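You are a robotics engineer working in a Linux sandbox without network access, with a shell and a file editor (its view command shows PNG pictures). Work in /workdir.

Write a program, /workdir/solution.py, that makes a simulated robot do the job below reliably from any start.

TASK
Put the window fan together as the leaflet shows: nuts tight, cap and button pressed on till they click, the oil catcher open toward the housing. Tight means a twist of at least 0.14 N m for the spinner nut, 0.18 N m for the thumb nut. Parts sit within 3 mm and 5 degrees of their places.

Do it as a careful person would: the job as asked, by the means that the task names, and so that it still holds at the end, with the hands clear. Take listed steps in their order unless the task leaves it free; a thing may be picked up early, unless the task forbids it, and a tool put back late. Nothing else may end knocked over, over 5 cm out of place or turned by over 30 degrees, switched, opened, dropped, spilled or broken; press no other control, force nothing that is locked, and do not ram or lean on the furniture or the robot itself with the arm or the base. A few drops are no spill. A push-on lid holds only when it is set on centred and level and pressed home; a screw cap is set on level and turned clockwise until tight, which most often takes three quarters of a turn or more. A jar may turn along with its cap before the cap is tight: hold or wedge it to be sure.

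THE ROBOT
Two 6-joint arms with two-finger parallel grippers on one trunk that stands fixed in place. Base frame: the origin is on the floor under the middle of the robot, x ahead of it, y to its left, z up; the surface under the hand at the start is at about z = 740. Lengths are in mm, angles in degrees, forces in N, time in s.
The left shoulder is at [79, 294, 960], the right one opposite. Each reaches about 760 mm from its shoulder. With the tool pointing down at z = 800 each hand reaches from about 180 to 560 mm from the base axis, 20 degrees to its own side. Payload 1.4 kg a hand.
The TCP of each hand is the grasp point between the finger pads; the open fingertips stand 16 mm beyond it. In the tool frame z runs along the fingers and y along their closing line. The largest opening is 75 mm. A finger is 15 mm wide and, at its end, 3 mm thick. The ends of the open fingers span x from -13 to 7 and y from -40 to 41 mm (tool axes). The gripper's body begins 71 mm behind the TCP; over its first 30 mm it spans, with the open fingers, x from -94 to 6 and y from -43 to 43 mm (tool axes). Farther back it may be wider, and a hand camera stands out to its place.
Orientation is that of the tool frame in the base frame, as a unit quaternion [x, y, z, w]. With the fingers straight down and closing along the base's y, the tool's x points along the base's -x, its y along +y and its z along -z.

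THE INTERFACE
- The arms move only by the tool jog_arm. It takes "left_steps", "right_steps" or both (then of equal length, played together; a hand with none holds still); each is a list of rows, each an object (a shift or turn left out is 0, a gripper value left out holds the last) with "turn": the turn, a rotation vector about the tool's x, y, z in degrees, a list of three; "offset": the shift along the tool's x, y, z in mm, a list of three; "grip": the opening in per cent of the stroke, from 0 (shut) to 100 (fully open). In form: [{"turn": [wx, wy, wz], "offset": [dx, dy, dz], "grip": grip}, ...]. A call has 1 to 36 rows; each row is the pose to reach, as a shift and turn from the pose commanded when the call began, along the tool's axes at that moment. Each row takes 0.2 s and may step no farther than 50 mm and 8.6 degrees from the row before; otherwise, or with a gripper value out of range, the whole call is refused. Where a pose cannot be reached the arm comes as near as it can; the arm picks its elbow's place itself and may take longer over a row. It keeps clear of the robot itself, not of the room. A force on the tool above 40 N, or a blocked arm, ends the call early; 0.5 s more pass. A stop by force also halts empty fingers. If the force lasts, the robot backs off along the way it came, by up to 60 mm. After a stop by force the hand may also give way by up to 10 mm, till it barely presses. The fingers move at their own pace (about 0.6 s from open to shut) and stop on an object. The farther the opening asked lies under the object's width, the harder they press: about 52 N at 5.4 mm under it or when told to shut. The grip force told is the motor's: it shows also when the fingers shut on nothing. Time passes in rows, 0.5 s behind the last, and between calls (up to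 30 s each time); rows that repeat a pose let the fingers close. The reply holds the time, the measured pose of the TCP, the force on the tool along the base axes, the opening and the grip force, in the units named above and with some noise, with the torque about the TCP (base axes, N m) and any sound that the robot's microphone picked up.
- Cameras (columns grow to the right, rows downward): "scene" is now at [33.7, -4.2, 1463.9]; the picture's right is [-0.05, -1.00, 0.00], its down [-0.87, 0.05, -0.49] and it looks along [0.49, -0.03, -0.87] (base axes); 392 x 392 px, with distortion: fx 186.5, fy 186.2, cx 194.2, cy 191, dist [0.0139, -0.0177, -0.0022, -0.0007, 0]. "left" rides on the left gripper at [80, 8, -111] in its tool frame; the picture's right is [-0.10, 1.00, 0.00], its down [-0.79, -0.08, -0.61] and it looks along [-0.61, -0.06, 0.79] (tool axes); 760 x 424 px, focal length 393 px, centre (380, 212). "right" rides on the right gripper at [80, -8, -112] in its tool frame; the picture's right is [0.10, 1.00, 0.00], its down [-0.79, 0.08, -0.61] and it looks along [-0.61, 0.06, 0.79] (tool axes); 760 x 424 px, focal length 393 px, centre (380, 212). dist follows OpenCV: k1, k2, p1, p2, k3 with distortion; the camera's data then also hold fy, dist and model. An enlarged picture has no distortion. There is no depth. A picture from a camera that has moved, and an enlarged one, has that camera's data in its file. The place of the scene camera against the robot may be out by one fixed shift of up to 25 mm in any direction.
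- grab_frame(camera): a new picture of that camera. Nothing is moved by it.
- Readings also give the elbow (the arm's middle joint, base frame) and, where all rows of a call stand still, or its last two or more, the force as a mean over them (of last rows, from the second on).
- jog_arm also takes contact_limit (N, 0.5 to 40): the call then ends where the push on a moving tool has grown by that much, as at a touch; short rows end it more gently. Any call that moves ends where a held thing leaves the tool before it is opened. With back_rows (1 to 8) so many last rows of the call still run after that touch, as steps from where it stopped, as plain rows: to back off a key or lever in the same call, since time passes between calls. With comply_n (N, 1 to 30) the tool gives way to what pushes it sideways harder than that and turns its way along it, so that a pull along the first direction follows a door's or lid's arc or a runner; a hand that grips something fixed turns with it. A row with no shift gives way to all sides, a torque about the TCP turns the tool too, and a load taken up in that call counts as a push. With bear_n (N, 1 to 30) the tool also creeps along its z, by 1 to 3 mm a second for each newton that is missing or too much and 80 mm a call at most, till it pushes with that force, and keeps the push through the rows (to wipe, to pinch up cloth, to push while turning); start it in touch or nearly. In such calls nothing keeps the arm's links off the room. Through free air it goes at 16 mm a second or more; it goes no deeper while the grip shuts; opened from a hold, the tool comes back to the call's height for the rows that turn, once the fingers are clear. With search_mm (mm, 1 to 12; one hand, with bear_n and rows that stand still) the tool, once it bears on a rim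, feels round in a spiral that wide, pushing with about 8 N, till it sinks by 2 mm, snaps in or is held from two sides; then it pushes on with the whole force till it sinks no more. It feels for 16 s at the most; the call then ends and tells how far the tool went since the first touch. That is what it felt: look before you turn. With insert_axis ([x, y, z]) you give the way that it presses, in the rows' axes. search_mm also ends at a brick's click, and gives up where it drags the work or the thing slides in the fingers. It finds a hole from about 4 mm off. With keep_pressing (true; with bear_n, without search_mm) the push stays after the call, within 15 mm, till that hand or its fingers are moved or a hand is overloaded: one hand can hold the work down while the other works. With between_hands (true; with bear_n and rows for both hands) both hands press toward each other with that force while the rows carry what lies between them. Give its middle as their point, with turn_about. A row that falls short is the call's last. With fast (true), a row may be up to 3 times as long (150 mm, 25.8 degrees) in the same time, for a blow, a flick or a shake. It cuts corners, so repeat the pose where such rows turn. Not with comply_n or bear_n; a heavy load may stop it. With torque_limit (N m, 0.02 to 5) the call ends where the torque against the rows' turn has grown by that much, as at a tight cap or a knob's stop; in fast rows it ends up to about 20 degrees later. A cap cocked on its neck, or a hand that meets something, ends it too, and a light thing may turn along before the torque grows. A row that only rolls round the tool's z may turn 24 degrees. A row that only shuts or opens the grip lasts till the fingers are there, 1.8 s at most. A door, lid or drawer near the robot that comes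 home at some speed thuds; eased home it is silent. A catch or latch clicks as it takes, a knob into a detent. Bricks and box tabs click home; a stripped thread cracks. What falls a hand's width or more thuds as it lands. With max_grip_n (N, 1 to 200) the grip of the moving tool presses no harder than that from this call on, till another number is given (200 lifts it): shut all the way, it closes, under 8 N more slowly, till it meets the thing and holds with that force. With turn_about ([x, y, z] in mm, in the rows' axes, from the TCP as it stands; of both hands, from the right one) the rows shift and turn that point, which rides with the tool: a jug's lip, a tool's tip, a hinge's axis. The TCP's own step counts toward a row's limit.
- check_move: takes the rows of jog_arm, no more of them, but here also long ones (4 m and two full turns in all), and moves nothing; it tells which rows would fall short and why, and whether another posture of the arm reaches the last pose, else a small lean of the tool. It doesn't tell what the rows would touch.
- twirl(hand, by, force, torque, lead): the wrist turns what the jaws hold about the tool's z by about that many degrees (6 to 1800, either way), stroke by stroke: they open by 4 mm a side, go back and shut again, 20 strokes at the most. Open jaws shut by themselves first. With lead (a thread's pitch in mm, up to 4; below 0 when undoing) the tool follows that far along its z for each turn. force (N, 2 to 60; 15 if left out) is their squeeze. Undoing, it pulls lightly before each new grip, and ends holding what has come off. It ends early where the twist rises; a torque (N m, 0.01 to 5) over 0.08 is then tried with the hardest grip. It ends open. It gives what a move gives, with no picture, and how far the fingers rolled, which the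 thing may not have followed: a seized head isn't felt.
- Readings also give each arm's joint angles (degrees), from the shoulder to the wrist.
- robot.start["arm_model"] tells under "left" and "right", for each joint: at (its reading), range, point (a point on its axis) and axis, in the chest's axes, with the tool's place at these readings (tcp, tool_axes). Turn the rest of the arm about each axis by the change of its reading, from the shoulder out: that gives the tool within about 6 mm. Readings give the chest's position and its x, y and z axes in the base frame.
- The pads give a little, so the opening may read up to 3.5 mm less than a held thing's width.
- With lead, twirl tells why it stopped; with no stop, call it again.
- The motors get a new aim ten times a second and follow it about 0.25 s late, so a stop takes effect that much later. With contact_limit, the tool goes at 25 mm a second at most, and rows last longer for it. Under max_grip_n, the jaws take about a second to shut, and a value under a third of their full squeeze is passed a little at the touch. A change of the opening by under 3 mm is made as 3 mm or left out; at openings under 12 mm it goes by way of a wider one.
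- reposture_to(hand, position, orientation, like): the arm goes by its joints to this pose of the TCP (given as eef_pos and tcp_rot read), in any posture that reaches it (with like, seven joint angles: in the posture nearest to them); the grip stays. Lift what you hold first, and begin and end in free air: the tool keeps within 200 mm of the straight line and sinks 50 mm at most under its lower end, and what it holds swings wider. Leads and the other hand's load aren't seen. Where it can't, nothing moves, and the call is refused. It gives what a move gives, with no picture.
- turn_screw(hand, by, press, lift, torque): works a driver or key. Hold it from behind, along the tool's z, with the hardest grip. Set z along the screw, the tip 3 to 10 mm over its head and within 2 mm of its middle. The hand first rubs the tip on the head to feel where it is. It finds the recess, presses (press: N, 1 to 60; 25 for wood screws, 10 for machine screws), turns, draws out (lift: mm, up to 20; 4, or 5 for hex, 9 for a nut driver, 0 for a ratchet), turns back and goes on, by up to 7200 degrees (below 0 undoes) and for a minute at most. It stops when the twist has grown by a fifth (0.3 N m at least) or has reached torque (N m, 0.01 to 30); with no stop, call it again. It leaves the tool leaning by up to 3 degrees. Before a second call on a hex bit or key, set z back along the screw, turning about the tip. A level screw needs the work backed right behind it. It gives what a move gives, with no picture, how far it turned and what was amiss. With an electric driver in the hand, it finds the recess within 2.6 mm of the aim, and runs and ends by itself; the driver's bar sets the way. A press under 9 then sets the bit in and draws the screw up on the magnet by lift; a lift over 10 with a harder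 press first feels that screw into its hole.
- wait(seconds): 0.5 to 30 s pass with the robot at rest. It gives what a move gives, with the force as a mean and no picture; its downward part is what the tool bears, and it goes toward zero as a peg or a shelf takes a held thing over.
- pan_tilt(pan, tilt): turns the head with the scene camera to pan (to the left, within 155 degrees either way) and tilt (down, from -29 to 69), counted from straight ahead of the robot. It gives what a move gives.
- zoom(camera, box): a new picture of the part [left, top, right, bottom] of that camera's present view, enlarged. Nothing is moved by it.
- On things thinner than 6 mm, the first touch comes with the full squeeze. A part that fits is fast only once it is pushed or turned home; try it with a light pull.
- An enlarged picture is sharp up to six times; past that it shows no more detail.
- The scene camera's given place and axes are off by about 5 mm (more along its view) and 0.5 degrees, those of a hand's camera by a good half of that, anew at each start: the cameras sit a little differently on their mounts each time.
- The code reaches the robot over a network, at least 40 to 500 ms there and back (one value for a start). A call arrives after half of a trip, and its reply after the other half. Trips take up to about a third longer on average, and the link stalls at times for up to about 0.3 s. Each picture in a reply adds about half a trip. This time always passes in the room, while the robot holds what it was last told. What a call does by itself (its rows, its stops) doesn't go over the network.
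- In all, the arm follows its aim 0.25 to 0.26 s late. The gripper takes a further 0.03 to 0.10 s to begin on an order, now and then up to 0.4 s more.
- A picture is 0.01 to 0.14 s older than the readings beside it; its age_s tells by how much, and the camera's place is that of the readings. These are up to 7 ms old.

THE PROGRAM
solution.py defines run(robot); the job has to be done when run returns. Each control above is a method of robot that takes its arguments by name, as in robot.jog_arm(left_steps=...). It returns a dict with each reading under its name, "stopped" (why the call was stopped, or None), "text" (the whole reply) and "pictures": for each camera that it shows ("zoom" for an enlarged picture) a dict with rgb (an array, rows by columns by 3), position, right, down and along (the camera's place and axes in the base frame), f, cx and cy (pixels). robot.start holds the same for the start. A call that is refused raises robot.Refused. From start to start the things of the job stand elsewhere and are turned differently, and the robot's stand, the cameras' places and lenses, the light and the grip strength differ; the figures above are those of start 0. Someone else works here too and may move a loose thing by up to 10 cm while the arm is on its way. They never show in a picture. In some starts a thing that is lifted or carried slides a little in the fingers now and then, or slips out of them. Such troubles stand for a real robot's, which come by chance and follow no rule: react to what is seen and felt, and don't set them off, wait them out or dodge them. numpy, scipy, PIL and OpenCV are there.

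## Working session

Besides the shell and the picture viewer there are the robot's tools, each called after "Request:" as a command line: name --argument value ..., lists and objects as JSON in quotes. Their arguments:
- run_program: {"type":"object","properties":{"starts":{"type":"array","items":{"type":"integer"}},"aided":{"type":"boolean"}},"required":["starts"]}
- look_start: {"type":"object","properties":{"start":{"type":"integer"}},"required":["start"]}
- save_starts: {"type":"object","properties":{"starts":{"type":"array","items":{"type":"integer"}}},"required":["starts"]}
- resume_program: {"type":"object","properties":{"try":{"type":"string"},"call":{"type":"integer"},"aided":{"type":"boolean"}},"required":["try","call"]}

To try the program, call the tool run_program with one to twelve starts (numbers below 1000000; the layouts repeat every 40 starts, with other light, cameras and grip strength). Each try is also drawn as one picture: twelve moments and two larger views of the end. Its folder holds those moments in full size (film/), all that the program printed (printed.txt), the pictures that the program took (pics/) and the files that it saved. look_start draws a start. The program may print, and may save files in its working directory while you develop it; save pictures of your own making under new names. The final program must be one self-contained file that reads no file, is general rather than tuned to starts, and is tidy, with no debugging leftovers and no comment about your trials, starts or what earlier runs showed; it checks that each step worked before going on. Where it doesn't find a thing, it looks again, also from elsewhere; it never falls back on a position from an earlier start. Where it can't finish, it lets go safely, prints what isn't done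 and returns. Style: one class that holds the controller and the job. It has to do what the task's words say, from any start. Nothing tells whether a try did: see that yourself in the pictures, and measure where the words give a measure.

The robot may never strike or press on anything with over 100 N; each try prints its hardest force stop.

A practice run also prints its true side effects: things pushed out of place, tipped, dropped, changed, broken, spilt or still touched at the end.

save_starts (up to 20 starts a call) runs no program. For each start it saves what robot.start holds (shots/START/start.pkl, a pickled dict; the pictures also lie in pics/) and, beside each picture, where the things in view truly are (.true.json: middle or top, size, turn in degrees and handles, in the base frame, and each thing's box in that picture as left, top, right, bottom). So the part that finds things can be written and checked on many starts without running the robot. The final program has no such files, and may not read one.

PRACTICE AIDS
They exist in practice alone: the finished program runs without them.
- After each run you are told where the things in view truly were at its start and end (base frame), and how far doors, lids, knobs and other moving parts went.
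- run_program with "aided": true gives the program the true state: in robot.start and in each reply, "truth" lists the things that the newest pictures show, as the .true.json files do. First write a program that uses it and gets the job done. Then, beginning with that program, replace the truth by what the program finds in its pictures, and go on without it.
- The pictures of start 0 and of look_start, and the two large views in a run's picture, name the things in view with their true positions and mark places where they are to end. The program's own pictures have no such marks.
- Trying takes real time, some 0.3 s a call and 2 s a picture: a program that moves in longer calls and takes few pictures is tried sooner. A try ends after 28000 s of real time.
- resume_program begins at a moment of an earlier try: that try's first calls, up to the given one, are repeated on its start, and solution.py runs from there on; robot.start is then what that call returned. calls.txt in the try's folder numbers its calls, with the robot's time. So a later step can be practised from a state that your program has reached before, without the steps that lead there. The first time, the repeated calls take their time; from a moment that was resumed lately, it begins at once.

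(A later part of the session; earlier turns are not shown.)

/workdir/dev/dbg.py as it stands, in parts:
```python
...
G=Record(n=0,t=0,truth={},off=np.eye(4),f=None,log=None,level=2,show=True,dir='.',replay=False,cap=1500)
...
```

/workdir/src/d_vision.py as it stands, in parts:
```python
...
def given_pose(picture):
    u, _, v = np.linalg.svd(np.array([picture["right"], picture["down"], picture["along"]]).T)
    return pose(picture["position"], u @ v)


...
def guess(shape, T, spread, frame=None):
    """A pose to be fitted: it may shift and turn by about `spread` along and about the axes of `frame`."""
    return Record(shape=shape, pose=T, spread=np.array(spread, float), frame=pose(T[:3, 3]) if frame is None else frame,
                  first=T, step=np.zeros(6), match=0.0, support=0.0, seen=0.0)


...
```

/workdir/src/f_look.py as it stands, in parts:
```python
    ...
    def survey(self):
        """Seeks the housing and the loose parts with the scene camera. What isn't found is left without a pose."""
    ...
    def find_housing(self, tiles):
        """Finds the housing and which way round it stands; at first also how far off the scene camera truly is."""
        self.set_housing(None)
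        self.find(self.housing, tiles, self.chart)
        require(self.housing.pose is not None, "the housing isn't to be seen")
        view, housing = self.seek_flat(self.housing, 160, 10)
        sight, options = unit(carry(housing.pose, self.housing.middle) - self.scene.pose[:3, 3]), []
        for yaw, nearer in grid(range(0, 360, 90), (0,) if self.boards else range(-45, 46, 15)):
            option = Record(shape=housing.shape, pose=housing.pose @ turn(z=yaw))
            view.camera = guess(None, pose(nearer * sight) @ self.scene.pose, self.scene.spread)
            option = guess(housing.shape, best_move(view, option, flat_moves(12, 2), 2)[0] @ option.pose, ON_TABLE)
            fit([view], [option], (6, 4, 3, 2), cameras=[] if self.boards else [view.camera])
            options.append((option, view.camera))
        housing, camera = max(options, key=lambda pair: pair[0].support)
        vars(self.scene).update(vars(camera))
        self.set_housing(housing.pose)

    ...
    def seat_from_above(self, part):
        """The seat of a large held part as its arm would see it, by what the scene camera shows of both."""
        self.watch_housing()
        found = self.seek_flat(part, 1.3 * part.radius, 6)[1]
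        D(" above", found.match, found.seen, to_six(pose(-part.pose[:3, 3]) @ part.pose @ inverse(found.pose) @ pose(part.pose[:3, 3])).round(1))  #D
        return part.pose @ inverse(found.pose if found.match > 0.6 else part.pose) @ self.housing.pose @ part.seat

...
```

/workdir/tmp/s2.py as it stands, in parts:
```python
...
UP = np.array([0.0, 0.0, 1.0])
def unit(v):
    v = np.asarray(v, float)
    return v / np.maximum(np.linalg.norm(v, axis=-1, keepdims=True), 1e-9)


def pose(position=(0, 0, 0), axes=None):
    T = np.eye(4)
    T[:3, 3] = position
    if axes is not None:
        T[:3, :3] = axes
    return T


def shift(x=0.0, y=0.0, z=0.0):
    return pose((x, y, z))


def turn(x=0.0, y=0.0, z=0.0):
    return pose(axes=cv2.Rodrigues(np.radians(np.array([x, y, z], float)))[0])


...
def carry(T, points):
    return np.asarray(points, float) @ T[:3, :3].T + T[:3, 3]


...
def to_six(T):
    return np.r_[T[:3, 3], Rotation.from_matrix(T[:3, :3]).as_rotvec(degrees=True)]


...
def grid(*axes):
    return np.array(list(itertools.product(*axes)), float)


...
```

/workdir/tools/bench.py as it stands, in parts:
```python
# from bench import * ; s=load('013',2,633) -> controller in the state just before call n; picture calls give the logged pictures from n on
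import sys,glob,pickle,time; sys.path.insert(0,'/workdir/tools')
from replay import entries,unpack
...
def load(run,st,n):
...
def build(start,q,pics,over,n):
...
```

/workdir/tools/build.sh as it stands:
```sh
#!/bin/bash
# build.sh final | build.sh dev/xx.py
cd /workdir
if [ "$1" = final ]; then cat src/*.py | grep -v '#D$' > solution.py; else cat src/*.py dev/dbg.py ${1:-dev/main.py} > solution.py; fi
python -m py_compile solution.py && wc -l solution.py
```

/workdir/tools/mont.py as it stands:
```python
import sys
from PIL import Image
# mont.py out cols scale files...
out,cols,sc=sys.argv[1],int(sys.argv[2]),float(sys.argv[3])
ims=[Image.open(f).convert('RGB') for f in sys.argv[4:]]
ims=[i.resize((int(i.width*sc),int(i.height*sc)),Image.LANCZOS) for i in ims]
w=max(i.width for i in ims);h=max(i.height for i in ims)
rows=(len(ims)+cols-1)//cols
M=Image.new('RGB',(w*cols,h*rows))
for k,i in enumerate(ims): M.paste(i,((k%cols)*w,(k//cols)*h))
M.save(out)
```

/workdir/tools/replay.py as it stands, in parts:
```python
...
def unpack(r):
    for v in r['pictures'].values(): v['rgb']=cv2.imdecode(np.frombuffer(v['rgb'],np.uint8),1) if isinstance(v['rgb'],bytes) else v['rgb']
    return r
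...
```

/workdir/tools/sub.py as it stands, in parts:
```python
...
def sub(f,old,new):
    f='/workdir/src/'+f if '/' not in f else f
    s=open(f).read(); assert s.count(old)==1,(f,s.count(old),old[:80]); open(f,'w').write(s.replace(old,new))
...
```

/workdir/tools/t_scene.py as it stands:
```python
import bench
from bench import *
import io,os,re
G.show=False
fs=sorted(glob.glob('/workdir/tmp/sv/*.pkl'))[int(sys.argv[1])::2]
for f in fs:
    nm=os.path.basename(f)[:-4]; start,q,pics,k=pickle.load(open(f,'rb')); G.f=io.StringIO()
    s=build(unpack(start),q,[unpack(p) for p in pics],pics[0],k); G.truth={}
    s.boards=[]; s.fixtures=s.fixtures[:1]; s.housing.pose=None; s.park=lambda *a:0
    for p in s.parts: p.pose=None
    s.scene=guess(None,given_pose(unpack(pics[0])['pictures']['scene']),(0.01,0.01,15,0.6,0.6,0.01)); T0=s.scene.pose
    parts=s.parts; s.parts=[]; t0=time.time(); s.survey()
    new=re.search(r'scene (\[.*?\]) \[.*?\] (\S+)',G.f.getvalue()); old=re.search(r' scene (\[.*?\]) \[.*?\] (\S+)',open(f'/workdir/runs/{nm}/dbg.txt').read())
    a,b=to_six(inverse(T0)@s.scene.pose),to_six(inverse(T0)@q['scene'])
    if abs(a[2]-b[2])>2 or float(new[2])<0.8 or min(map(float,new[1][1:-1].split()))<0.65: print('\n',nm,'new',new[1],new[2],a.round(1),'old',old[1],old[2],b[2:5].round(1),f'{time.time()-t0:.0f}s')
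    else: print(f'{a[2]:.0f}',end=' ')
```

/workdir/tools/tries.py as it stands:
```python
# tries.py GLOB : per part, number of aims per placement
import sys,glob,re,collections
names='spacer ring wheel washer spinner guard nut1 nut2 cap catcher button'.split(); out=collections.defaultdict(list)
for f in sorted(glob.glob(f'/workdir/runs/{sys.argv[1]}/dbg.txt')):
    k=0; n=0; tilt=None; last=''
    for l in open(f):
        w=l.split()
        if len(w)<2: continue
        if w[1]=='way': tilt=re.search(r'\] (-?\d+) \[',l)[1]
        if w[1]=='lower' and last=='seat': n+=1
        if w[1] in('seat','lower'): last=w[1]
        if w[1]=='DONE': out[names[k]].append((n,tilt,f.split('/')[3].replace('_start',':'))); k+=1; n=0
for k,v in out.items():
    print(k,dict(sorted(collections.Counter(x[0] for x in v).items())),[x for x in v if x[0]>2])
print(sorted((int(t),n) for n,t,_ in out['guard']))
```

```bash
cd /workdir && cat src/c_things.py src/d_vision.py
```

```text
# ---------------------------------------------------------------- the gripper and the fan

TABLE, BOARD_TOP = 740.0, 750.0
BOARD_HALF, BOARD_GYRATION = np.array([165.0, 140.0]), 130.0
WASHER_REST = np.array([110.0, -105.0, 18.0])  # the top of a boss on a board
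STUDS = ((-82.8, 82.8), (82.8, -82.8))
BUTTON_PIN = (35.0, -129.0)
BORE, HOUSING_TOP, FEET = 80.8, 60.0, 5.0
BLUE = (-0.17, -0.48, -0.53, 0.35, 0.15, 0.15)
STROKE, SHUT = 75.0, 3.0
PAD_POINT = np.array([0.5, 0.0, 10.0])
# A finger's edge as its camera sees it; y counts from the face of the pad.
FINGER_EDGE = np.array([(7, 21, -45), (7, 7.2, -12.1), (6.3, 2.8, 15.7), (6.3, 0, 15.7), (-4.1, 0, 15.7), (-9.8, -0.4, 8),
                        (-21.3, 0.2, -3), (-33, 0.9, -17), (-45, 1.6, -31)])


@functools.cache
def gripper_shape(opening, solid=True):
    shape, seen_from = new_shape(2.0), unit((0.6, 0, -0.8))
    for side in (1, -1):
        edge, root, back = ((np.array(p) + (0, opening / 2, 0)) * (1, side, 1) for p in (
            FINGER_EDGE, [(7, 0, -63), (7, 27, -63), (-75, 0, -63)], [(-4.1, 2.8, 15.7), (7, 0, -12.1), (-33, 7.2, -17)]))
        for a, b in zip(edge, edge[1:]):
            add_line(shape, a, b, seen_from, seen_from, weight=3.0 if a[2] == b[2] else 1.0)
        add_solid(shape, np.r_[edge[1:8], back], shrink=-0.8)
        add_solid(shape, np.r_[edge[[0, 1, 7, 8]], back[1:], root], shrink=-0.8)
    add_solid(shape, corners((-94, -62, -240), (8, 62, -60)), shrink=-1.0)
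    shape.solids = shape.solids if solid else []
    return shape


def gripper_balls(opening):
    """Balls that fill the fingers, the gripper's body, its camera and the wrist."""
    tip, heel = (5.2, 1.4, 14.5, 1.4), (-3.5, 1.4, 14.5, 1.4)
    rods = [(tip, tip), (heel, heel), (tip, heel), (tip, (3.6, 3.6, -12, 3.6)), ((3.6, 3.6, -12, 3.6), (-4, 13, -56, 12)),
            (heel, (-26, 3.6, -13, 3.6)), ((-26, 3.6, -13, 3.6), (-66, 10, -62, 10)), ((0, 1.6, 12, 1.6), (-35, 11, -58, 11))]
    finger = np.concatenate([samples(a, b, 0.8 * (a[3] + b[3])) for a, b in rods]) + (0, opening / 2, 0, 0)
    camera = carry(shift(80, 0, -112) @ turn(y=-37.7), grid((-11, 11), (-21, -7, 7, 21), (-12, 12)))
    return np.r_[finger, finger * (1, -1, 1, 1), grid((-80, -55, -30, -5), (-33, -11, 11, 33), (-72,), (14,)),
                 grid((-91,), range(-40, 41, 10), (-58,), (5,)), grid((-44,), (0,), (-115, -160, -200, -240), (45,)),
                 grid((20, 45), (0,), (-108,), (15,)), grid((80,), (-8, 8), (-112,), (14,)), np.c_[camera, np.full(len(camera), 3)]]


def free_run(tool, way, thing):
    """How far the shut fingers go along a way till they meet a thing."""
    return np.argmax(clearance(shifts(np.outer(range(60), way)) @ tool, gripper_balls(SHUT), [thing]) < 0)


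def housing_shape():
    shape = add_box(new_shape(4.0), (-105, -105, 0), (105, 105, HOUSING_TOP), 1.0, foot=0.3)
    shape.solids[0].hollow = hull(np.r_[circle(BORE + 0.5, 6.3, 48), circle(BORE + 0.5, 200, 48)], 0.5)
    add_lathe(shape, [(100, HOUSING_TOP), (BORE, HOUSING_TOP, 1.0), (BORE, 6.3, 0, 0.2), (0, 6.3)], solid=False)
    add_lathe(shape, [(29.7, 5), (29.7, 19, 2.0), (0, 19)])
    add_box(shape, (13, -146.7, 0), (56.8, -100, 30), 2.0, foot=0.3)
    add_box(shape, (-70.2, -137.1, 0), (-9.7, -100, 26.8), 0.5, ((-66.9, -133.8, 3), (-13, -90, 60)), foot=0.3)
    for side in (-1, 1):
        for y, half in ((26.1, 70.4), (52.2, 48.3)):
            for end in (-half, half):
                add_line(shape, (end, side * y - 9, 6), (end, side * y + 9, 6), weight=0.3)
    add_solid(shape, corners((-90, -90, -FEET), (90, 90, 0)))
    shape.spacing = 1.5
    add_lathe(shape, [(3.9, 19), (3.9, 81.3, 1.0), (0, 81.3)])
    add_lathe(shape, [(3, 30), (3, 40.6, 0.7), (0, 40.6)], BUTTON_PIN)
    for at in STUDS:
        add_lathe(shape, [(8, HOUSING_TOP), (8, 98, 0.5), (0, 98)], at)
        add_lathe(shape, [(2.8, 98), (2.8, 114.4, 0.7), (0, 114.4)], at)
    return shape


def guard_shape():
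    shape = add_lathe(new_shape(4.0), [(0, 0), (96.2, 0, 0, 0.5), (96.2, 40), (92.2, 40), (92.2, 37)])
    for a, side in itertools.product(range(0, 360, 45), (-2, 2)):
        add_line(shape, *carry(turn(z=a), [(30, side, 40), (88, side, 40)]), weight=0.3)
    shape.bars = np.concatenate([carry(turn(z=7.5), circle(r - gap, 39.9)) for gap in (0, 3.5) for r in np.linspace(25.9, 88.6, 10)])
    shape.spacing = 1.2
    add_lathe(shape, [(20, 40), (20, 52, 0.5), (0, 52)])
    add_lathe(shape, [(3.9, 52), (3.9, 60, 0.7), (0, 60)])
    for at in STUDS:
        add_lathe(shape, [(0, 36), (12, 36), (12, 40), (4.3, 40), (4.3, 36)], at, bore=4.3)
        out = unit(np.r_[at, 0])
        for side in (np.cross(UP, out), np.cross(out, UP)):
            for z, face in ((36, -UP), (40, UP)):
                add_line(shape, 97 * out + 7.6 * side + z * UP, 107 * out + 7.6 * side + z * UP, face, side)
        add_solid(shape, carry(turn(z=heading(out)), corners((95, -7.6, 36), (110, 7.6, 40))))
    return shape


def round_shape(spacing, *profiles, bore=None):
    shape = new_shape(spacing)
    for profile in profiles:
        add_lathe(shape, profile, bore=bore)
    return shape


def bush(radius, height):
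    return [(4.5, 2), (4.5, 1, 0, 0.3), (5.5, 0), (radius, 0), (radius, height), (5.5, height, 0, 0.5), (4.5, height - 1, 0, 0.5), (4.5, 2)]


def wheel_shape():
    shape = round_shape(1.5, bush(19.95, 30), bore=5.5)
    return add_solid(shape, np.r_[circle(70, 2), circle(70, 17)], np.r_[circle(20, -9), circle(20, 40)])


def kind(name, shape, colour, seat, width, grips, turns=36, fastening=None, engage=0.0, band=None, weight=0.1):
    """A part of the fan.

    colour: brightness and two hues against the table's, then their spreads. seat: its pose on the housing.
    width, grips: what the fingers close on, and where. turns: in how many ways it looks the same about its axis.
    engage: how far over its seat it first meets the housing. band: of a large part, the radii by which it is known.
    """
    body = np.concatenate([solid.points for solid in shape.solids])
    radius = np.hypot(*shape.solids[0 if turns == 2 else -1].points[:, :2].T).max()
    face = np.concatenate([circle(r, 0) for r in (np.linspace(*band, 4) * 0.95 if band else np.linspace(0.4, 0.7, 4) * radius)])
    return Record(name=name, shape=shape, colour=np.reshape(colour, (2, 3)), seat=seat, width=width, grips=np.array(grips, float),
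                  turns=turns, fastening=fastening, engage=engage, band=band, weight=weight, body=body, pose=None, placed=False,
                  middle=UP * body[:, 2].max() / 2, radius=radius, face=face, done=False, sure=False, last=None, doubts=[],
                  reversible=name in ("brass spacer", "red washer"))


def on_axis(*heights):
    return grid((0,), (0,), heights)


def fan_housing():
    housing = kind("housing", housing_shape(), (0.38, 0.02, 0.07, 0.1, 0.05, 0.05), np.eye(4), 0, (), turns=1, band=(83, 110))
    housing.radius = 105.0
    return housing


def fan_parts():
    """The parts in the leaflet's order."""
    ring = round_shape(3.0, [(76.4, 30), (76.4, 0), (78, 0), (80, 36)], [(79.8, 40), (79.8, 52), (76.4, 52), (76.4, 40)],
                       [(80, 36), (89, 36), (89, 38), (80, 41)], bore=76.4)
    spinner = round_shape(1.2, [(4, 5), (4, 0), (15.85, 0), (15.85, 16.2), (11.3, 22.2, 0, 0.3), (0.5, 26, 0, 0), (0, 26)])
    thumb_nut = round_shape(1.0, [(3.2, 2), (3.6, 0), (8, 0), (8, 4)],
                            [(8, 4), (13.1, 4), (13.1, 16), (4.2, 16, 0, 0.5), (3.2, 15), (3.2, 5)], bore=4.2)
    cap = round_shape(1.2, [(3.5, 5), (3.5, 0), (16.72, 0), (16.72, 10.7, 0.5), (8, 12.6, 0, 0), (0, 13)])
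    button = round_shape(1.0, [(3.5, 5), (3.5, 0), (12.2, 0), (12.2, 12, 0, 0.5), (12.2, 17.9), (10.06, 20), (0, 20)])
    catcher = add_box(new_shape(2.0), (-25, -25, 0), (25, 25, 26), 2.8, ((-22, -22, 3), (22, 22, 40)))
    return [
        kind("brass spacer", round_shape(1.0, bush(11, 12), bore=5.5), (-0.35, 0.24, 1.0, 0.3, 0.08, 0.22), shift(z=20.5), 22,
             on_axis(8, 10, 12), engage=61, weight=0.35),
        kind("grease ring", ring, (-0.35, -0.01, -0.02, 0.17, 0.05, 0.05), shift(z=25), 3.5,
             grid((0,), (-78.1, 78.1), (48, 51)), engage=35, band=(78, 94), weight=0.9),
        kind("fan wheel", wheel_shape(), BLUE, shift(z=32.5), 40, on_axis(24, 27), engage=49, band=(8, 68), weight=0.6),
        kind("red washer", round_shape(1.0, bush(13, 5), bore=5.5), (-0.42, 0.86, 0.6, 0.3, 0.2, 0.2), shift(z=62.5), 26,
             on_axis(6, 8), engage=19),
        kind("spinner nut", spinner, (0.38, 0, -0.01, 0.14, 0.07, 0.08), shift(z=67.5), 31, on_axis(9, 11, 13), fastening=0.14, engage=14),
        kind("fan guard", guard_shape(), (0.27, 0.01, 0.06, 0.16, 0.06, 0.07), shift(z=62), 40, on_axis(48, 50), turns=2,
             engage=16, band=(25, 95), weight=1.2),
        *(kind("thumb nut", thumb_nut, (-0.95, 0, -0.03, 0.3, 0.08, 0.1), shift(*at, 102), 26, on_axis(9, 11, 13), fastening=0.18,
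               engage=12) for at in STUDS),
        kind("guard cap", cap, BLUE, shift(z=115), 34, on_axis(8, 10), fastening="click", engage=7),
        kind("oil catcher", catcher, (-0.15, 0.3, 1.0, 0.4, 0.11, 0.25), shift(-40, -132.4, 30) @ turn(x=-90), 50,
             grid((-11, 0, 11), (0,), (13,)), turns=4, engage=24),
        kind("speed button", button, (-0.3, -0.02, -0.04, 0.18, 0.04, 0.05), shift(*BUTTON_PIN, 31), 24.5, on_axis(9, 11, 13),
             fastening="click", engage=11),
    ]


def board_pushes():
    """Pushes on a board's edge under which a finger doesn't slide: the point, the way, the length and the board's move."""
    for out, along, slant in itertools.product(circle(1, 0, 4), np.linspace(-0.85, 0.85, 7), range(-45, 46, 15)):
        point, way = np.r_[BOARD_HALF, 0] * (out + along * np.cross(UP, out)), carry(turn(z=slant), -out)
        lever = np.cross(UP, point) / BOARD_GYRATION
        force = np.linalg.solve(np.eye(3) + np.outer(lever, lever), way)
        for length in range(20, 81, 15) if angle(force, -out) < 28 else ():
            yield point, way, length, pose(length * force) @ turn(z=np.degrees(length * lever @ force / BOARD_GYRATION))


def like(part, T, model):
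    """Of the poses in which a part looks as in T, the one that is turned most like `model`."""
    T = T @ about(part.middle, turn(y=180 * (part.reversible and T[:3, 2] @ model[:3, 2] < 0)))
    x, y = (T[:3, :3].T @ model[:3, :2]).T
    twist = heading(x + 2 * np.cross(y, UP))
    return T @ turn(z=twist if part.turns > 4 else twist - wrap(twist, 360 / part.turns))


def grasps_of(part):
    """Tool poses in a part's frame, by grip point, tilt, turn under which the part sits the same, and other turn."""
    yaws = np.array([turn(z=a) for a in range(0, 360, 10)])
    yaws = yaws[None, ::9] if part.turns == 4 else yaws.reshape(part.turns, -1, 4, 4)
    tilts = np.array([tool_down(0, tilt) @ pose(-PAD_POINT) for tilt in range(-180, 180, 5)])
    return yaws @ (shifts(part.grips)[:, None] @ tilts)[:, :, None, None]


def way_off(tools):
    """The upward direction in which open fingers leave what lies between them."""
    closing = tools[..., :3, 1]
    return unit(UP - closing * closing[..., 2:])


# ---------------------------------------------------------------- pictures

OPPONENT = np.array([[0.33, 0.34, 0.33], [0.6, -0.6, 0], [0.3, 0.3, -0.6]], np.float32)


def given_pose(picture):
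    u, _, v = np.linalg.svd(np.array([picture["right"], picture["down"], picture["along"]]).T)
    return pose(picture["position"], u @ v)


def new_view(picture, camera):
    """A picture, and the record that holds its camera's true pose."""
    rgb = np.asarray(picture["rgb"], np.float32)
    return Record(rgb=rgb, image=cv2.GaussianBlur(rgb, (0, 0), 0.9) @ OPPONENT.T, camera=camera, f=picture["f"],
                  centre=np.array([picture["cx"], picture["cy"]]) - 0.5, size=np.array(rgb.shape[1::-1]), fields={})


def project(view, points):
    local = carry(inverse(view.camera.pose), points)
    return local[..., :2] / np.maximum(local[..., 2:], 1) * view.f + view.centre


def margin(view, pixels):
    return np.minimum(pixels, view.size - 1 - pixels).min(-1)


def pixels_per_mm(view, point):
    return view.f / max(carry(inverse(view.camera.pose), point)[2], 50)


def sample(image, pixels):
    return cv2.remap(image, pixels.astype(np.float32), None, cv2.INTER_LINEAR, borderMode=cv2.BORDER_REPLICATE)


def guess(shape, T, spread, frame=None):
    """A pose to be fitted: it may shift and turn by about `spread` along and about the axes of `frame`."""
    return Record(shape=shape, pose=T, spread=np.array(spread, float), frame=pose(T[:3, 3]) if frame is None else frame,
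                  first=T, step=np.zeros(6), match=0.0, support=0.0, seen=0.0)


def traced(view, thing, screens=()):
    """The outline of a thing in a view, as far as the screens leave it free: points, pixels, directions, weights."""
    eye = view.camera.pose[:3, 3]
    points, tangent, weight = outline(thing.shape, carry(inverse(thing.pose), eye))
    points, tangent = carry(thing.pose, points), tangent @ thing.pose[:3, :3].T
    pixels = project(view, points)
    keep = margin(view, pixels) > 3
    for screen in screens:
        local = inverse(screen.pose)
        keep[keep] = ~hidden(screen.shape, carry(local, eye), carry(local, points[keep]))
    return points[keep], pixels[keep], unit(project(view, points + 0.1 * tangent) - pixels)[keep], weight[keep]


def edge_field(image, blur):
    """The strength and doubled direction of the edges at each pixel, spread by `blur`."""
    gx, gy = (cv2.Sobel(image, cv2.CV_32F, *order, scale=1 / 8) for order in ((1, 0), (0, 1)))
    xx, yy, xy = (gx * gx).sum(2), (gy * gy).sum(2), (gx * gy).sum(2)
    strength = np.sqrt(xx + yy) + 1e-6
    return cv2.GaussianBlur(np.dstack([xx - yy, 2 * xy]) / (strength * (strength + 5))[..., None], (0, 0), blur)


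def stripiness(view, shape, poses):
    """How clearly the bars of a grille stand out from its gaps, for some poses of it: from about 0 to 1."""
    if shape.bars is None:
        return np.zeros(len(poses))
    bars, gaps = np.split(project(view, shape.bars @ poses[:, :3, :3].transpose(0, 2, 1) + poses[:, None, :3, 3]), 2, 1)
    contrast, inside = (sample(view.image, bars) - sample(view.image, gaps))[..., 0], margin(view, bars) > 0
    return (np.tanh(contrast / 15) * inside).sum(1) / (inside.sum(1) + 20)


def best_move(view, thing, moves, slack, screens=()):
    """Which of some small moves lays a thing's outline best on the edges, give or take `slack` mm; and how well."""
    points, _, along, weight = (column[::1 + len(column) // 250] for column in traced(view, thing, screens))
    if len(points) < 10:
        return np.eye(4), 0.0
    blur = max(1, round(slack * pixels_per_mm(view, points.mean(0))))
    if blur not in view.fields:
        view.fields[blur] = edge_field(view.image, blur)
    pixels = project(view, points @ moves[:, :3, :3].transpose(0, 2, 1) + moves[:, None, :3, 3])
    wanted = np.c_[along[:, 1] ** 2 - along[:, 0] ** 2, -2 * along[:, 0] * along[:, 1]] * weight[:, None]
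    score = ((sample(view.fields[blur], pixels) * wanted).sum(2) * (margin(view, pixels) > 0)).sum(1) / weight.sum()
    return moves[score.argmax()], score.max()


def flat_moves(reach, step):
    steps = np.arange(-reach, reach + 1e-6, step)
    return shifts(grid(steps, steps, (0,)))


def edges_near(view, thing, screens, reach):
    """Across each sample of a thing's outline, the strongest edges within `reach` mm."""
    points, pixels, along, weight = traced(view, thing, screens)
    if len(points) < 8:
        return None
    scale = pixels_per_mm(view, points.mean(0))
    across = np.c_[-along[:, 1], along[:, 0]]
    local = carry(inverse(view.camera.pose), points)
    slope = np.c_[across, -(across * local[:, :2]).sum(1) / local[:, 2]] * (view.f / local[:, 2:]) @ view.camera.pose[:3, :3].T
    reach = int(np.clip(reach * scale, 3, 60))
    steps = np.arange(-reach - 2, reach + 3)
    line = pixels[:, None] + steps[:, None] * across[:, None]
    profile = sum(sample(view.image, line + side * along[:, None]) for side in (-1.5, 0, 1.5)) / 3
    change = np.linalg.norm(profile[:, 2:] - profile[:, :-2], axis=2) / 2
    a, b, c = change[:, :-2], change[:, 1:-1], change[:, 2:]
    peaks = np.where((b >= a) & (b > c) & (b > 1.0), b, 0)
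    offsets = steps[2:-2] + 0.5 * (a - c) / np.minimum(a - 2 * b + c, -1e-6)
    best = np.argsort(-peaks, 1)[:, :4]
    peaks = np.take_along_axis(peaks, best, 1)
    return Record(view=view, thing=thing, points=points, slope=slope, weight=weight, reach=reach, scale=scale,
                  offsets=np.where(peaks > 0, np.take_along_axis(offsets, best, 1), 0), strengths=peaks / (peaks + 4))


def fit(views, things, reaches, screens=(), cameras=()):
    """Moves the guesses of things and cameras till the outlines lie on the edges, seeking them ever nearer.

    Each thing is left with `match` (the share of its outline on an edge), `support` (a score to compare guesses by)
    and `seen` (how much of it shows); each guess with `information`, the inverse of its covariance.
    """
    unknowns = [*things, *cameras]
    columns = {id(u): slice(6 * k, 6 * k + 6) for k, u in enumerate(unknowns)}
    prior = np.diag(np.concatenate([u.spread for u in unknowns]) ** -2)
    x = np.concatenate([u.step for u in unknowns])
    for reach in reaches:
        terms = [edges_near(view, thing, [*screens, *(t for t in things if t is not thing)], reach)
                 for view in views for thing in things]
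        terms, start = [term for term in terms if term], x
        for term in terms:
            term.J = np.zeros((len(term.points), len(x)))
            for u, sign in ((term.thing, 1), (term.view.camera, -1)):
                if id(u) in columns:
                    lever = np.radians(np.cross(term.points - carry(u.frame, u.step[:3]), term.slope))
                    term.J[:, columns[id(u)]] = sign * np.c_[term.slope @ u.frame[:3, :3], lever @ u.frame[:3, :3]]
        for narrowing in (2.0, 2.6, 3.3, 4.0):
            H, pull = prior.copy(), -prior @ start
            for term in terms:
                sigma = max(term.reach / narrowing, 0.9)
                misses = term.offsets - (term.J @ (x - start))[:, None]
                scores = term.strengths * np.exp(-0.5 * (misses / sigma) ** 2)
                term.scores = scores.max(1)
                weight = term.scores * term.weight * min(1.0, 80 / term.weight.sum()) / sigma ** 2
                H += term.J.T * weight @ term.J
                pull += term.J.T @ (weight * term.offsets[np.arange(len(weight)), scores.argmax(1)])
            x = start + np.linalg.solve(H, pull)
        for u in unknowns:
            u.step, u.information = x[columns[id(u)]], H[columns[id(u)], columns[id(u)]]
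            u.pose = u.frame @ from_six(u.step) @ inverse(u.frame) @ u.first
    for thing in things:
        own = [term for term in terms if term.thing is thing]
        thing.seen = sum(term.weight.sum() for term in own)
        thing.match = sum(term.weight @ (term.scores > 0.2) for term in own) / max(thing.seen, 10)
        thing.support = sum(term.weight @ (term.scores - 0.2) for term in own) + 200 * stripiness(views[0], thing.shape, thing.pose[None])[0]


def lock_on_bars(view, thing, screens):
    """Edges alone don't tell one ring of a grille from the next: gives the guess near this one in which its bars show."""
    if thing.shape.bars is None or stripiness(view, thing.shape, thing.pose[None]) > 0.55:
        return thing
    frame = pose(carry(thing.pose, thing.shape.bars.mean(0)), view.camera.pose[:3, :3])
    moves = shifts(grid((0,), range(-4, 5), range(-10, 11)))[:, None] @ np.array([turn(x=tilt) for tilt in range(-16, 17)])
    poses = frame @ moves @ inverse(frame) @ thing.pose
    scores = np.array([stripiness(view, thing.shape, row) for row in poses])
    other = guess(thing.shape, poses[np.unravel_index(scores.argmax(), scores.shape)], (2, 2, 2, 2, 2, 2), thing.frame)
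    fit([view], [other], (1.5, 1, 0.7), screens)
    return other if stripiness(view, thing.shape, other.pose[None]) > 0.5 else thing


def back_to_front(view, T):
    """Whether a pose of the catcher has it the wrong way round: its back is smooth, its open side shows edges."""
    facing, steps = unit(carry(inverse(T), view.camera.pose[:3, 3]) - 13 * UP)[2], np.arange(-21, 21, 0.5)
    pixels = project(view, carry(T, grid(steps, steps, (26 * (facing > 0),))))
    face = np.log(5 + sample(view.rgb, pixels.reshape(len(steps), -1, 2)).mean(2))
    roughness = np.percentile(np.abs(cv2.GaussianBlur(face, (0, 0), 2) - cv2.GaussianBlur(face, (0, 0), 4)), 70)
    D("  rough", facing, 1000 * roughness, level=2)  #D
    return facing > 0.45 and roughness < 0.008 or facing < -0.45 and roughness > 0.013


def likeliest(view, options, reaches, screens):
    """Fits some guesses of a thing one by one; gives the first, unless another is clearly better."""
    merits = []
    for option in options:
        fit([view], [option], reaches, screens)
        merits.append(max(option.support, 1) * option.match / (12 + ((option.step / option.spread) ** 2).sum()))
    merits[0] *= 1.15
    return lock_on_bars(view, options[np.argmax(merits)], screens)


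def hues(view, pixels):
    """Brightness, redness and yellowness at some pixels, against those of the table. What is overexposed counts as white."""
    rgb = sample(view.rgb, pixels)
    ratios = (rgb + 4) / (view.table + 4)
    ratios += ((rgb - 225) / 25).clip(0, 1) * (ratios.max(-1, keepdims=True) - ratios)
    r, g, b = np.moveaxis(np.log(ratios), -1, 0)
    return np.stack([np.log(ratios.mean(-1)), r - g, (r + g) / 2 - b], -1)


def likeness(seen, colour):
    return np.exp(-0.5 * (((seen - colour[0]) / colour[1]) ** 2).sum(-1)).astype(np.float32)


def at_height(eye, points, z):
    return eye + (points - eye) * (z - eye[2]) / (points[..., 2:] - eye[2])


# ---------------------------------------------------------------- the table seen from above

CHART_STEP, CHART_CORNER, CHART_SIZE = 1.5, np.array([155.0, -740.0, 755.0]), (520, 960)
TILES = ((330, -440), (330, -150), (330, 150), (330, 440), (660, -420), (660, 0), (660, 420))
TABLE_COLOUR = np.array([(0, 0, 0), (0.2, 0.05, 0.05)])
BOARD_COLOUR = np.array([(-0.05, 0.2, 0.45), (0.25, 0.08, 0.15)])


def table_chart(tiles):
    """Joins views of the scene camera to a map of hues and edges."""
    points = CHART_CORNER + CHART_STEP * np.dstack([*np.indices(CHART_SIZE), np.zeros(CHART_SIZE)])
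    chart = Record(points=points, hues=np.full(points.shape, 9.0), edges=np.zeros(CHART_SIZE + (2,), np.float32),
                   eye=tiles[0].camera.pose[:3, 3])
    best = np.full(CHART_SIZE, 2.0)
    for tile in tiles:
        pixels = project(tile, points)
        own = margin(tile, pixels) > best
        best[own] = margin(tile, pixels[own])
        chart.hues[own] = hues(tile, pixels)[own]
        chart.edges[own] = edge_field(sample(tile.image, pixels), 0.5)[own]
    return chart


def chart_cells(chart, points):
    return np.rint((at_height(chart.eye, points, CHART_CORNER[2]) - CHART_CORNER)[..., :2] / CHART_STEP).astype(np.int32)


def covered(chart, things):
    mask = np.zeros(CHART_SIZE, np.uint8)
    for thing in things:
        for solid in thing.shape.solids:
            cv2.fillConvexPoly(mask, cv2.convexHull(chart_cells(chart, carry(thing.pose, solid.points))[:, ::-1].copy()), 1)
    return cv2.dilate(mask, np.ones((3, 3))) > 0


def likely_spots(chart, part, taken, count):
    """Where the chart shows something round of a part's colour and size, the likeliest first."""
    size = int(1.5 * part.radius / CHART_STEP)
    rows, columns = np.mgrid[-size:size + 1, -size:size + 1] * CHART_STEP
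    radius, bearing = np.hypot(rows, columns), 2 * np.arctan2(rows, columns)
    face, rim = (np.float32((radius >= low) & (radius <= high)) for low, high in (
        part.band or (0, part.radius), part.band or (0.7 * part.radius, 1.4 * part.radius)))
    colour = cv2.filter2D(likeness(chart.hues, part.colour) * np.float32(1 - 0.8 * taken), -1, face / face.sum())
    roundness = sum(cv2.filter2D(chart.edges[..., k], -1, rim * wave(bearing) / rim.sum()) for k, wave in enumerate((np.cos, np.sin)))
    score = colour * (1.0 if part.name == "fan wheel" else roundness.clip(0))
    top = score.max()
    for _ in range(count):
        spot = chart.points[np.unravel_index(score.argmax(), CHART_SIZE)]
        if score.max() > 0.15 * top:
            yield spot
        score[np.linalg.norm(chart.points - spot, axis=2) < 1.6 * part.radius] = 0


def rest_turns(part):
    """The ways in which a part may lie, each with the degrees by which it may lean off that."""
    about_axis = {1: range(0, 360, 6), 2: range(0, 180, 4), 4: range(0, 90, 15)}.get(part.turns, (0,))
    ways = [(turn(z=a), 0.01 if part.turns == 1 else 4.0 if part.band else 0.7) for a in about_axis]
    if part.band:
        return ways + [(turn(*tilt), 3.0) for tilt in circle(7, 0, 6) if part.turns > 4]
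    ways += [(turn(z=a) @ turn(y=180), 0.7) for a in about_axis if not part.reversible]
    if part.turns == 4:
        return ways + [(turn(z=a) @ turn(y=90), 5.0) for a in range(0, 360, 15)]
    leans = (25, 45, 90) if part.middle[2] > part.radius / 4 else (25, 45)
    return ways + [(turn(z=a) @ turn(y=lean), 10.0) for a in range(0, 360, 30) for lean in leans]
```

```bash
cd /workdir && python3 - <<'E'
import sys; sys.path.insert(0,'/workdir/tools')
from sub import *
sub('src/f_look.py','''        sight, options = unit(carry(housing.pose, self.housing.middle) - self.scene.pose[:3, 3]), []
        for yaw, nearer in grid(range(0, 360, 90), (0,) if self.boards else range(-45, 46, 15)):
            option = Record(shape=housing.shape, pose=housing.pose @ turn(z=yaw))
            view.camera = guess(None, pose(nearer * sight) @ self.scene.pose, self.scene.spread)
''','''        sight, options = carry(housing.pose, self.housing.middle) - self.scene.pose[:3, 3], []
        for yaw, rise in grid(range(0, 360, 90), (0,) if self.boards else range(-39, 40, 13)):
            view.camera = guess(None, shift(z=rise) @ self.scene.pose, self.scene.spread)
            option = Record(shape=housing.shape, pose=pose(rise * (UP - sight / sight[2])) @ housing.pose @ turn(z=yaw))
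''')
sub('src/f_look.py','at first also how far off the scene camera truly is.','at first also how high the scene camera truly is.')
E
cat tools/sub.py | head -20; tools/build.sh && cd tools && (timeout 560 python3 t_scene.py 0 > ../tmp/ts0.txt 2>&1 & timeout 560 python3 t_scene.py 1 > ../tmp/ts1.txt 2>&1; wait); head -c 2500 ../tmp/ts0.txt; echo; head -c 2500 ../tmp/ts1.txt
```

```text
# usage from python: from sub import sub ; sub(file, old, new)
def sub(f,old,new):
    f='/workdir/src/'+f if '/' not in f else f
    s=open(f).read(); assert s.count(old)==1,(f,s.count(old),old[:80]); open(f,'w').write(s.replace(old,new))
def fn(f,name,new):
    "replace a whole def"
    import re
    f='/workdir/src/'+f; s=open(f).read(); m=re.search(r'^( *)(@staticmethod\n *)?def '+name+r'\(.*\n((\1 .*|)\n)*',s,re.M); assert m,name
    old=m.group(0); tail=old[len(old.rstrip('\n')):]
    open(f,'w').write(s[:m.start()]+(new.strip('\n')+tail if new.strip() else '')+s[m.end():])
2103 solution.py
-18 
 016_start13 new [0.86 0.8 ] 0.89 [ 0.  -5.7 -9.9  0.1 -0.4  0.2] old [0.79 0.84] 0.88 [-15.4  -0.7  -0.3] 5s
-15 -16 -17 -21 
 017_start3 new [0.76 0.84] 0.88 [  0.  -16.4 -28.5  -0.1  -0.1   0.1] old [0.78 0.72] 0.88 [-31.7  -0.5  -0.2] 5s
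-7 -14 -16 -15 -11 -12 -9 
 018_start53 new [0.85 0.79] 0.92 [  0.  -11.  -19.   -0.5  -0.4   0.2] old [0.79 0.81] 0.92 [-15.8  -0.3  -0.2] 6s
-7 -16 
 019_start25 new [0.79 0.87] 0.89 [  0.  -14.4 -24.9  -0.6   0.2  -0.1] old [0.8 0.82] 0.89 [-22.1  -0.3   0.3] 5s
-19 -12 -9 -8 -10 -6 -13 -13 -18 -21 -8 
 022_start56 new [0.84 0.87] 0.89 [ -0.  -10.7 -18.6   0.7   0.1  -0. ] old [0.53 0.78] 0.65 [-14.3  -0.4   0.7] 5s
-13 -13 -5 -9 -11 
-10 
 016_start15 new [0.52 0.78] 0.85 [  0.   -8.  -13.9  -0.4   0.   -0. ] old [0.75 0.75] 0.86 [-15.2  -0.4  -0.1] 6s
-11 -15 
 017_start15 new [0.52 0.75] 0.86 [  0.   -6.7 -11.5  -0.2   0.   -0. ] old [0.7 0.84] 0.86 [-13.1  -0.2  -0.1] 6s
-9 -16 -12 -10 
 018_start15 new [0.6 0.76] 0.85 [ -0.   -7.5 -12.9  -0.3   0.1  -0. ] old [0.73 0.73] 0.86 [-15.1  -0.4  -0.1] 6s
-9 -19 -16 -11 -14 -24 -17 
 019_start26 new [0.76 0.75] 0.88 [  0.  -10.7 -18.6  -0.    0.   -0. ] old [0.67 0.8 ] 0.79 [-23.6  -0.9   0.7] 6s
-23 
 020_start55 new [0.56 0.72] 0.88 [ -0.   -9.2 -15.9  -0.7   0.4  -0.2] old [0.69 0.72] 0.88 [-17.8  -0.8   0.3] 6s
-13 -11 -20 -22 -7 
 021_start51 new [0.85 0.83] 0.86 [ -0.  -13.8 -23.8  -0.   -0.1   0. ] old [0.64 0.87] 0.86 [-21.7  -0.1   0.2] 5s
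-13 -16 -20 -18 -12 -12 -12 -13 
```

```bash
cd /workdir && grep " above" runs/022*/dbg.txt | sed 's#runs/022_start##; s#/dbg.txt##' | cut -c1-100; python3 tools/tries.py '022*'
```

```text
40:481  above 0.83 574.14 [0.9 -1.1 -0. 0. 0. -0.2]
40:485  above 0.83 562.53 [-0.5 -0.1 -0. 0. 0. 0. ]
57:436  above 0.85 593.99 [0. 0.4 -0. 0. 0. -0.3]
57:440  above 0.86 596.39 [0.2 0.5 -0. -0. 0. -0.2]
59:501  above 0.51 343.28 [-3.4 0.7 0. 0. 0. 1.5]
59:506  above 0.73 339.25 [-0.9 -1.3 -0. 0. 0. -0.3]
60:458  above 0.83 514.49 [1.1 -1.3 -0. 0. 0. -0.3]
60:462  above 0.56 434.35 [-3.6 3.6 0. 0. -0. 2.2]
62:407  above 0.66 211.11 [-3.7 3. -0. -0. -0. -2.3]
62:411  above 0.68 170.83 [-5.1 4.5 -0. 0. -0. -3.4]
62:424  above 0.57 74.45 [-5.7 5.8 -0. 0. -0. 3.2]
64:453  above 0.79 512.90 [-0.2 0.1 -0. -0. -0. -0.1]
64:457  above 0.78 507.29 [-0.9 -0.1 -0. -0. -0. -0. ]
65:667  above 0.81 541.22 [-0.6 -0.1 -0. 0. 0. 0.1]
65:671  above 0.84 543.03 [-0. 0. -0. 0. 0. 0.2]
67:541  above 0.81 461.27 [-0.1 -0.2 -0. 0. 0. -0.3]
67:545  above 0.81 457.52 [-0.8 -0.5 -0. 0. 0. -0.2]
69:434  above 0.84 476.44 [0.3 -0.8 -0. 0. 0. -0.2]
69:438  above 0.82 472.00 [0. -1. -0. -0. 0. -0.3]
81:405  above 0.82 542.93 [0.3 -0.3 -0. -0. -0. -0.2]
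81:409  above 0.83 539.61 [-0.3 -0.4 -0. 0. 0. -0.1]
82:420  above 0.65 370.74 [0.1 0.7 0. 0. 0. 0.3]
82:425  above 0.54 346.98 [-3.1 3.2 -0. -0. -0. 2. ]
spacer {1: 11} []
ring {1: 11} []
wheel {1: 11} []
washer {1: 10, 3: 1} [(3, '55', '022:67')]
spinner {1: 11} []
guard {1: 10, 2: 1} []
nut1 {1: 7, 2: 4} []
nut2 {1: 11} []
cap {1: 8, 2: 3} []
catcher {1: 10, 2: 1} []
button {1: 9, 2: 2} []
[(-15, 1), (20, 1), (25, 1), (25, 1), (25, 1), (30, 1), (35, 1), (40, 1), (40, 1), (40, 2), (45, 1)]
```

```bash
cd /workdir && sed -i 's/found.pose if found.match > 0.6 else part.pose/found.pose if found.match > 0.72 else part.pose/' src/f_look.py && tools/build.sh && cat tools/bench.py && cat dev/dbg.py | head -90
```

```text
2103 solution.py
# from bench import * ; s=load('013',2,633) -> controller in the state just before call n; picture calls give the logged pictures from n on
import sys,glob,pickle,time; sys.path.insert(0,'/workdir/tools')
from replay import entries,unpack
exec(compile(''.join(open(f).read() for f in sorted(glob.glob('/workdir/src/*.py')))+open('/workdir/dev/dbg.py').read(),'all','exec'))
G.f=sys.stdout; G.dir='/workdir/tmp'
def snaps(d):
    with open(d+'/snap.pkl','rb') as f:
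        while True:
            try: yield pickle.load(f)
            except (EOFError,pickle.UnpicklingError): return
def load(run,st,n):
    d=glob.glob(f'/workdir/runs/{run}_start{st}')[0]; q=[x for x in snaps(d) if x['n']<=n][-1]; pics=[]; over=None
    for k,(name,kw,r) in enumerate(entries(d)):
        if k==0: start=unpack(r)
        elif k<n and name=='grab_frame' and kw['camera']=='scene': over=r
        elif k>=n:
            if name not in('zoom','grab_frame'): break
            pics.append(unpack(r))
    return build(start,q,pics,over,n)
def build(start,q,pics,over,n):
    def pic(**kw):
        r=pics.pop(0) if len(pics)>1 else pics[0]; _note(r); p=list(r['pictures'].values())[0]
        return {**r,'pictures':{k:p for k in('zoom','left','right','scene')}}
    s=FanAssembly(Record(start=start,zoom=pic,grab_frame=pic)); G.n,G.off,G.truth=n,q['off'],q['truth']
    for p,(T,pl) in zip(s.parts,q['parts']): p.pose,p.placed,p.done=T,pl,pl
    for a,v in zip(s.arms,q['arms']): vars(a).update(v); a.held=s.parts[v['held'][0]] if v['held'] else None
    shape=add_box(new_shape(6.0),(*-BOARD_HALF,0),(*BOARD_HALF,10),1.0)
    s.housing.pose=q['housing']; s.boards=[Record(shape=shape,pose=T,home=h,middle=UP) for T,h in q['boards']]; s.scene=guess(None,q['scene'],[1]*6)
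    s.fixtures[0].pose=q['fixtures'][0]
    for T in q['fixtures'][1:]: s.fixtures.append(Record(shape=add_solid(new_shape(),corners((175,-225,0),(315,225,330))),pose=T))
    s.overview=new_view(unpack(over)['pictures']['scene'],s.scene)
    s.overview.table=np.median(sample(s.overview.rgb,project(s.overview,grid(range(220,330,10),range(-450,450,10),(TABLE,)))[None])[0],0)
    s.chart=Record(hues=np.zeros(CHART_SIZE+(3,)),eye=np.array([34,0,1464.])); s.P={p.name.split()[-1]:p for p in s.parts}
    s.arm=min(s.arms,key=lambda a:abs(a.links[0])+(a.links[1]<0)*100)
    return s


# ---- dev only
import pickle as _pk, os as _os, time as _time, traceback as _tb
np.set_printoptions(precision=2,suppress=True,linewidth=250)
G=Record(n=0,t=0,truth={},off=np.eye(4),f=None,log=None,level=2,show=True,dir='.',replay=False,cap=1500)
def D(*a,level=1):
    if G.f is None: G.f=open(G.dir+'/dbg.txt','w')
    print(f'{G.n}'+'.'*(level-1),*[f'{x:.2f}' if isinstance(x,(float,np.floating)) else ' '.join(str(x).split()).replace('[ ','[') if isinstance(x,np.ndarray) else x for x in a],file=G.f); G.f.flush()
def SHOW(view,things,tag):
    if not G.show: return
    im=np.ascontiguousarray(view.rgb[...,::-1].astype(np.uint8))
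    for t,c in zip(things,((0,0,255),(0,200,0),(255,0,255),(255,100,0))*9):
        for u in traced(view,t)[1]: cv2.circle(im,(int(u[0]*16),int(u[1]*16)),12,c,-1,cv2.LINE_AA,4)
    cv2.imwrite(f'{G.dir}/o{G.n:04d}_{tag}.jpg',im)
def WHERE(part,gauge=False):
    if part.pose is None: return 'NONE'
    H=part.name=='housing'; T=part.pose@pose((0,-21,59.5) if H else part.middle); ts=G.truth.get('window fan housing' if H else part.name)
    s=f'{T[:3,3].round(1)} tilt {angle(T[:3,2],UP):.0f} dir {heading(T[:3,2]):.0f} yaw {heading(T[:3,0]):.1f}'
    if ts:
        t=min(ts,key=lambda t:np.linalg.norm(t['centre']-T[:3,3]))
        if gauge: G.off=pose((*t['centre'][:2],0))@turn(z=wrap(t['yaw']-heading(T[:3,0]))*.5)@pose((*-T[:2,3],0))
        s+=f" | err {(carry(G.off,T[:3,3])-t['centre']).round(1)} tilt {t['tilt']} yaw {t['yaw']}"
    return ' '.join(s.split())
def _note(r):
    G.t=r.get('t',G.t); by={}
    if 'left_eef_pos' in r: G.r=r
    for t in r.get('truth') or (): by.setdefault(t['name'],[]).append(t)
    for k,v in by.items():
        if k=='thumb nut' and len(v)==1: v=v+sorted(G.truth.get(k,[]),key=lambda t:-np.linalg.norm(np.subtract(t['centre'],v[0]['centre'])))[:1]
        G.truth[k]=v
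def _pack(r):
    r=dict(r); r['pictures']={k:{**v,'rgb':cv2.imencode('.png',np.asarray(v['rgb']),[cv2.IMWRITE_PNG_COMPRESSION,1])[1].tobytes()} for k,v in r.get('pictures',{}).items()}; return r
def SNAP(s):
    arms=[{**{k:v for k,v in vars(a).items() if k!='sightings'},'held':[k for k,p in enumerate(s.parts) if p is a.held]} for a in s.arms]
    return dict(n=G.n,arms=arms,parts=[(p.pose,p.placed) for p in s.parts],housing=s.housing.pose,boards=[(b.pose,b.home) for b in s.boards],scene=s.scene and s.scene.pose,fixtures=[f.pose for f in s.fixtures],off=G.off,truth=G.truth)
class Rec:
    def __init__(s,robot):
        s.t0=_time.time(); s.snap=open('snap.pkl','wb'); s.robot=robot; s.start=robot.start; s.Refused=robot.Refused; G.log=open('log.pkl','wb'); _pk.dump(('start',{},_pack(robot.start)),G.log); _note(robot.start)
    def __getattr__(s,name):
        def f(**kw):
            G.n+=1
            if hasattr(G,'s') and (name!='jog_arm' or G.n%5==0): _pk.dump(SNAP(G.s),s.snap); s.snap.flush()
            if G.n>G.cap: raise KeyError('call cap')
            try: r=getattr(s.robot,name)(**kw)
            except s.Refused as e: _pk.dump((name,kw,str(e)),G.log); D('REFUSED',name,e); raise
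            _pk.dump((name,kw,_pack(r)),G.log); G.log.flush(); _note(r); _os.path.exists('/workdir/tmp/STOP') and 1/0
            if name not in('zoom','grab_frame','check_move'):
                x=[l for l in r['text'].split('\n') if l.split(':')[0] not in s.start and 'allow a turn' not in l and 'mean force' not in l and 'stops so far' not in l]
                if x: D('TEXT',x)
            return r
        return f
def TRUEZ(part):
    ts=G.truth.get(part.name); h=G.truth.get('window fan housing')
    if not ts or not h: return ''
    H=pose((*h[0]['centre'][:2],745))@turn(z=h[0]['yaw'])@shift(y=21); c=carry(H@part.seat,part.middle); t=min(ts,key=lambda t:np.linalg.norm(t['centre']-c))
    return f"T{(t['centre']-c).round().astype(int).tolist()}/{t['tilt']}/{t['yaw']:.0f}".replace(' ','')
```

```bash
cd /workdir/tools && rm -f ../tmp/o*_flat*.jpg && cat > /workdir/tools/t_b.py <<'E'
import bench
from bench import *
import io,os,re
nm=sys.argv[1]
start,q,pics,k=pickle.load(open(f'/workdir/tmp/sv/{nm}.pkl','rb'))
s=build(unpack(start),q,[unpack(p) for p in pics],pics[0],k); G.truth={}
print(len(pics))
s.boards=[]; s.fixtures=s.fixtures[:1]; s.housing.pose=None; s.park=lambda *a:0
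for p in s.parts: p.pose=None
s.scene=guess(None,given_pose(unpack(pics[0])['pictures']['scene']),(0.01,0.01,15,0.6,0.6,0.01))
old=bench.SHOW
def SH(*a): G.n+=1; old(*a)
bench.SHOW=SH
s.parts=[]; s.survey()
for b,(T,h) in zip(s.boards,q['boards']): print(to_six(b.pose),to_six(T))
E
python3 t_b.py 020_start55; ls ../tmp/o*_flat*.jpg; python3 mont.py ../tmp/m.jpg 3 1 ../tmp/o*_flat*.jpg
```

```text
12
21.   spot housing [656. -101.] match 0.75 colour 0.75
21.   spot housing [734. -465.5] match 0.38 colour 0.29
21. found housing 0.43 [592.2 -92.1 804.5] tilt 0 dir -60 yaw -90.0
25 scene [0.56 0.72] [0. 0. -7.67 -0.47 0.7 0. ] 0.88 [ 593.4 -101.2 804.5] tilt 0 dir -107 yaw -89.6
[612.95 181.86 740.    -0.     0.     2.09] [610.45 186.81 740.    -0.    -0.     0.49]
[ 613.99 -389.55  740.     -0.      0.      0.38] [ 613.12 -388.52  740.      0.      0.      0.41]
../tmp/o0022_flat.jpg
../tmp/o0023_flat.jpg
../tmp/o0024_flat.jpg
../tmp/o0025_flat.jpg
```

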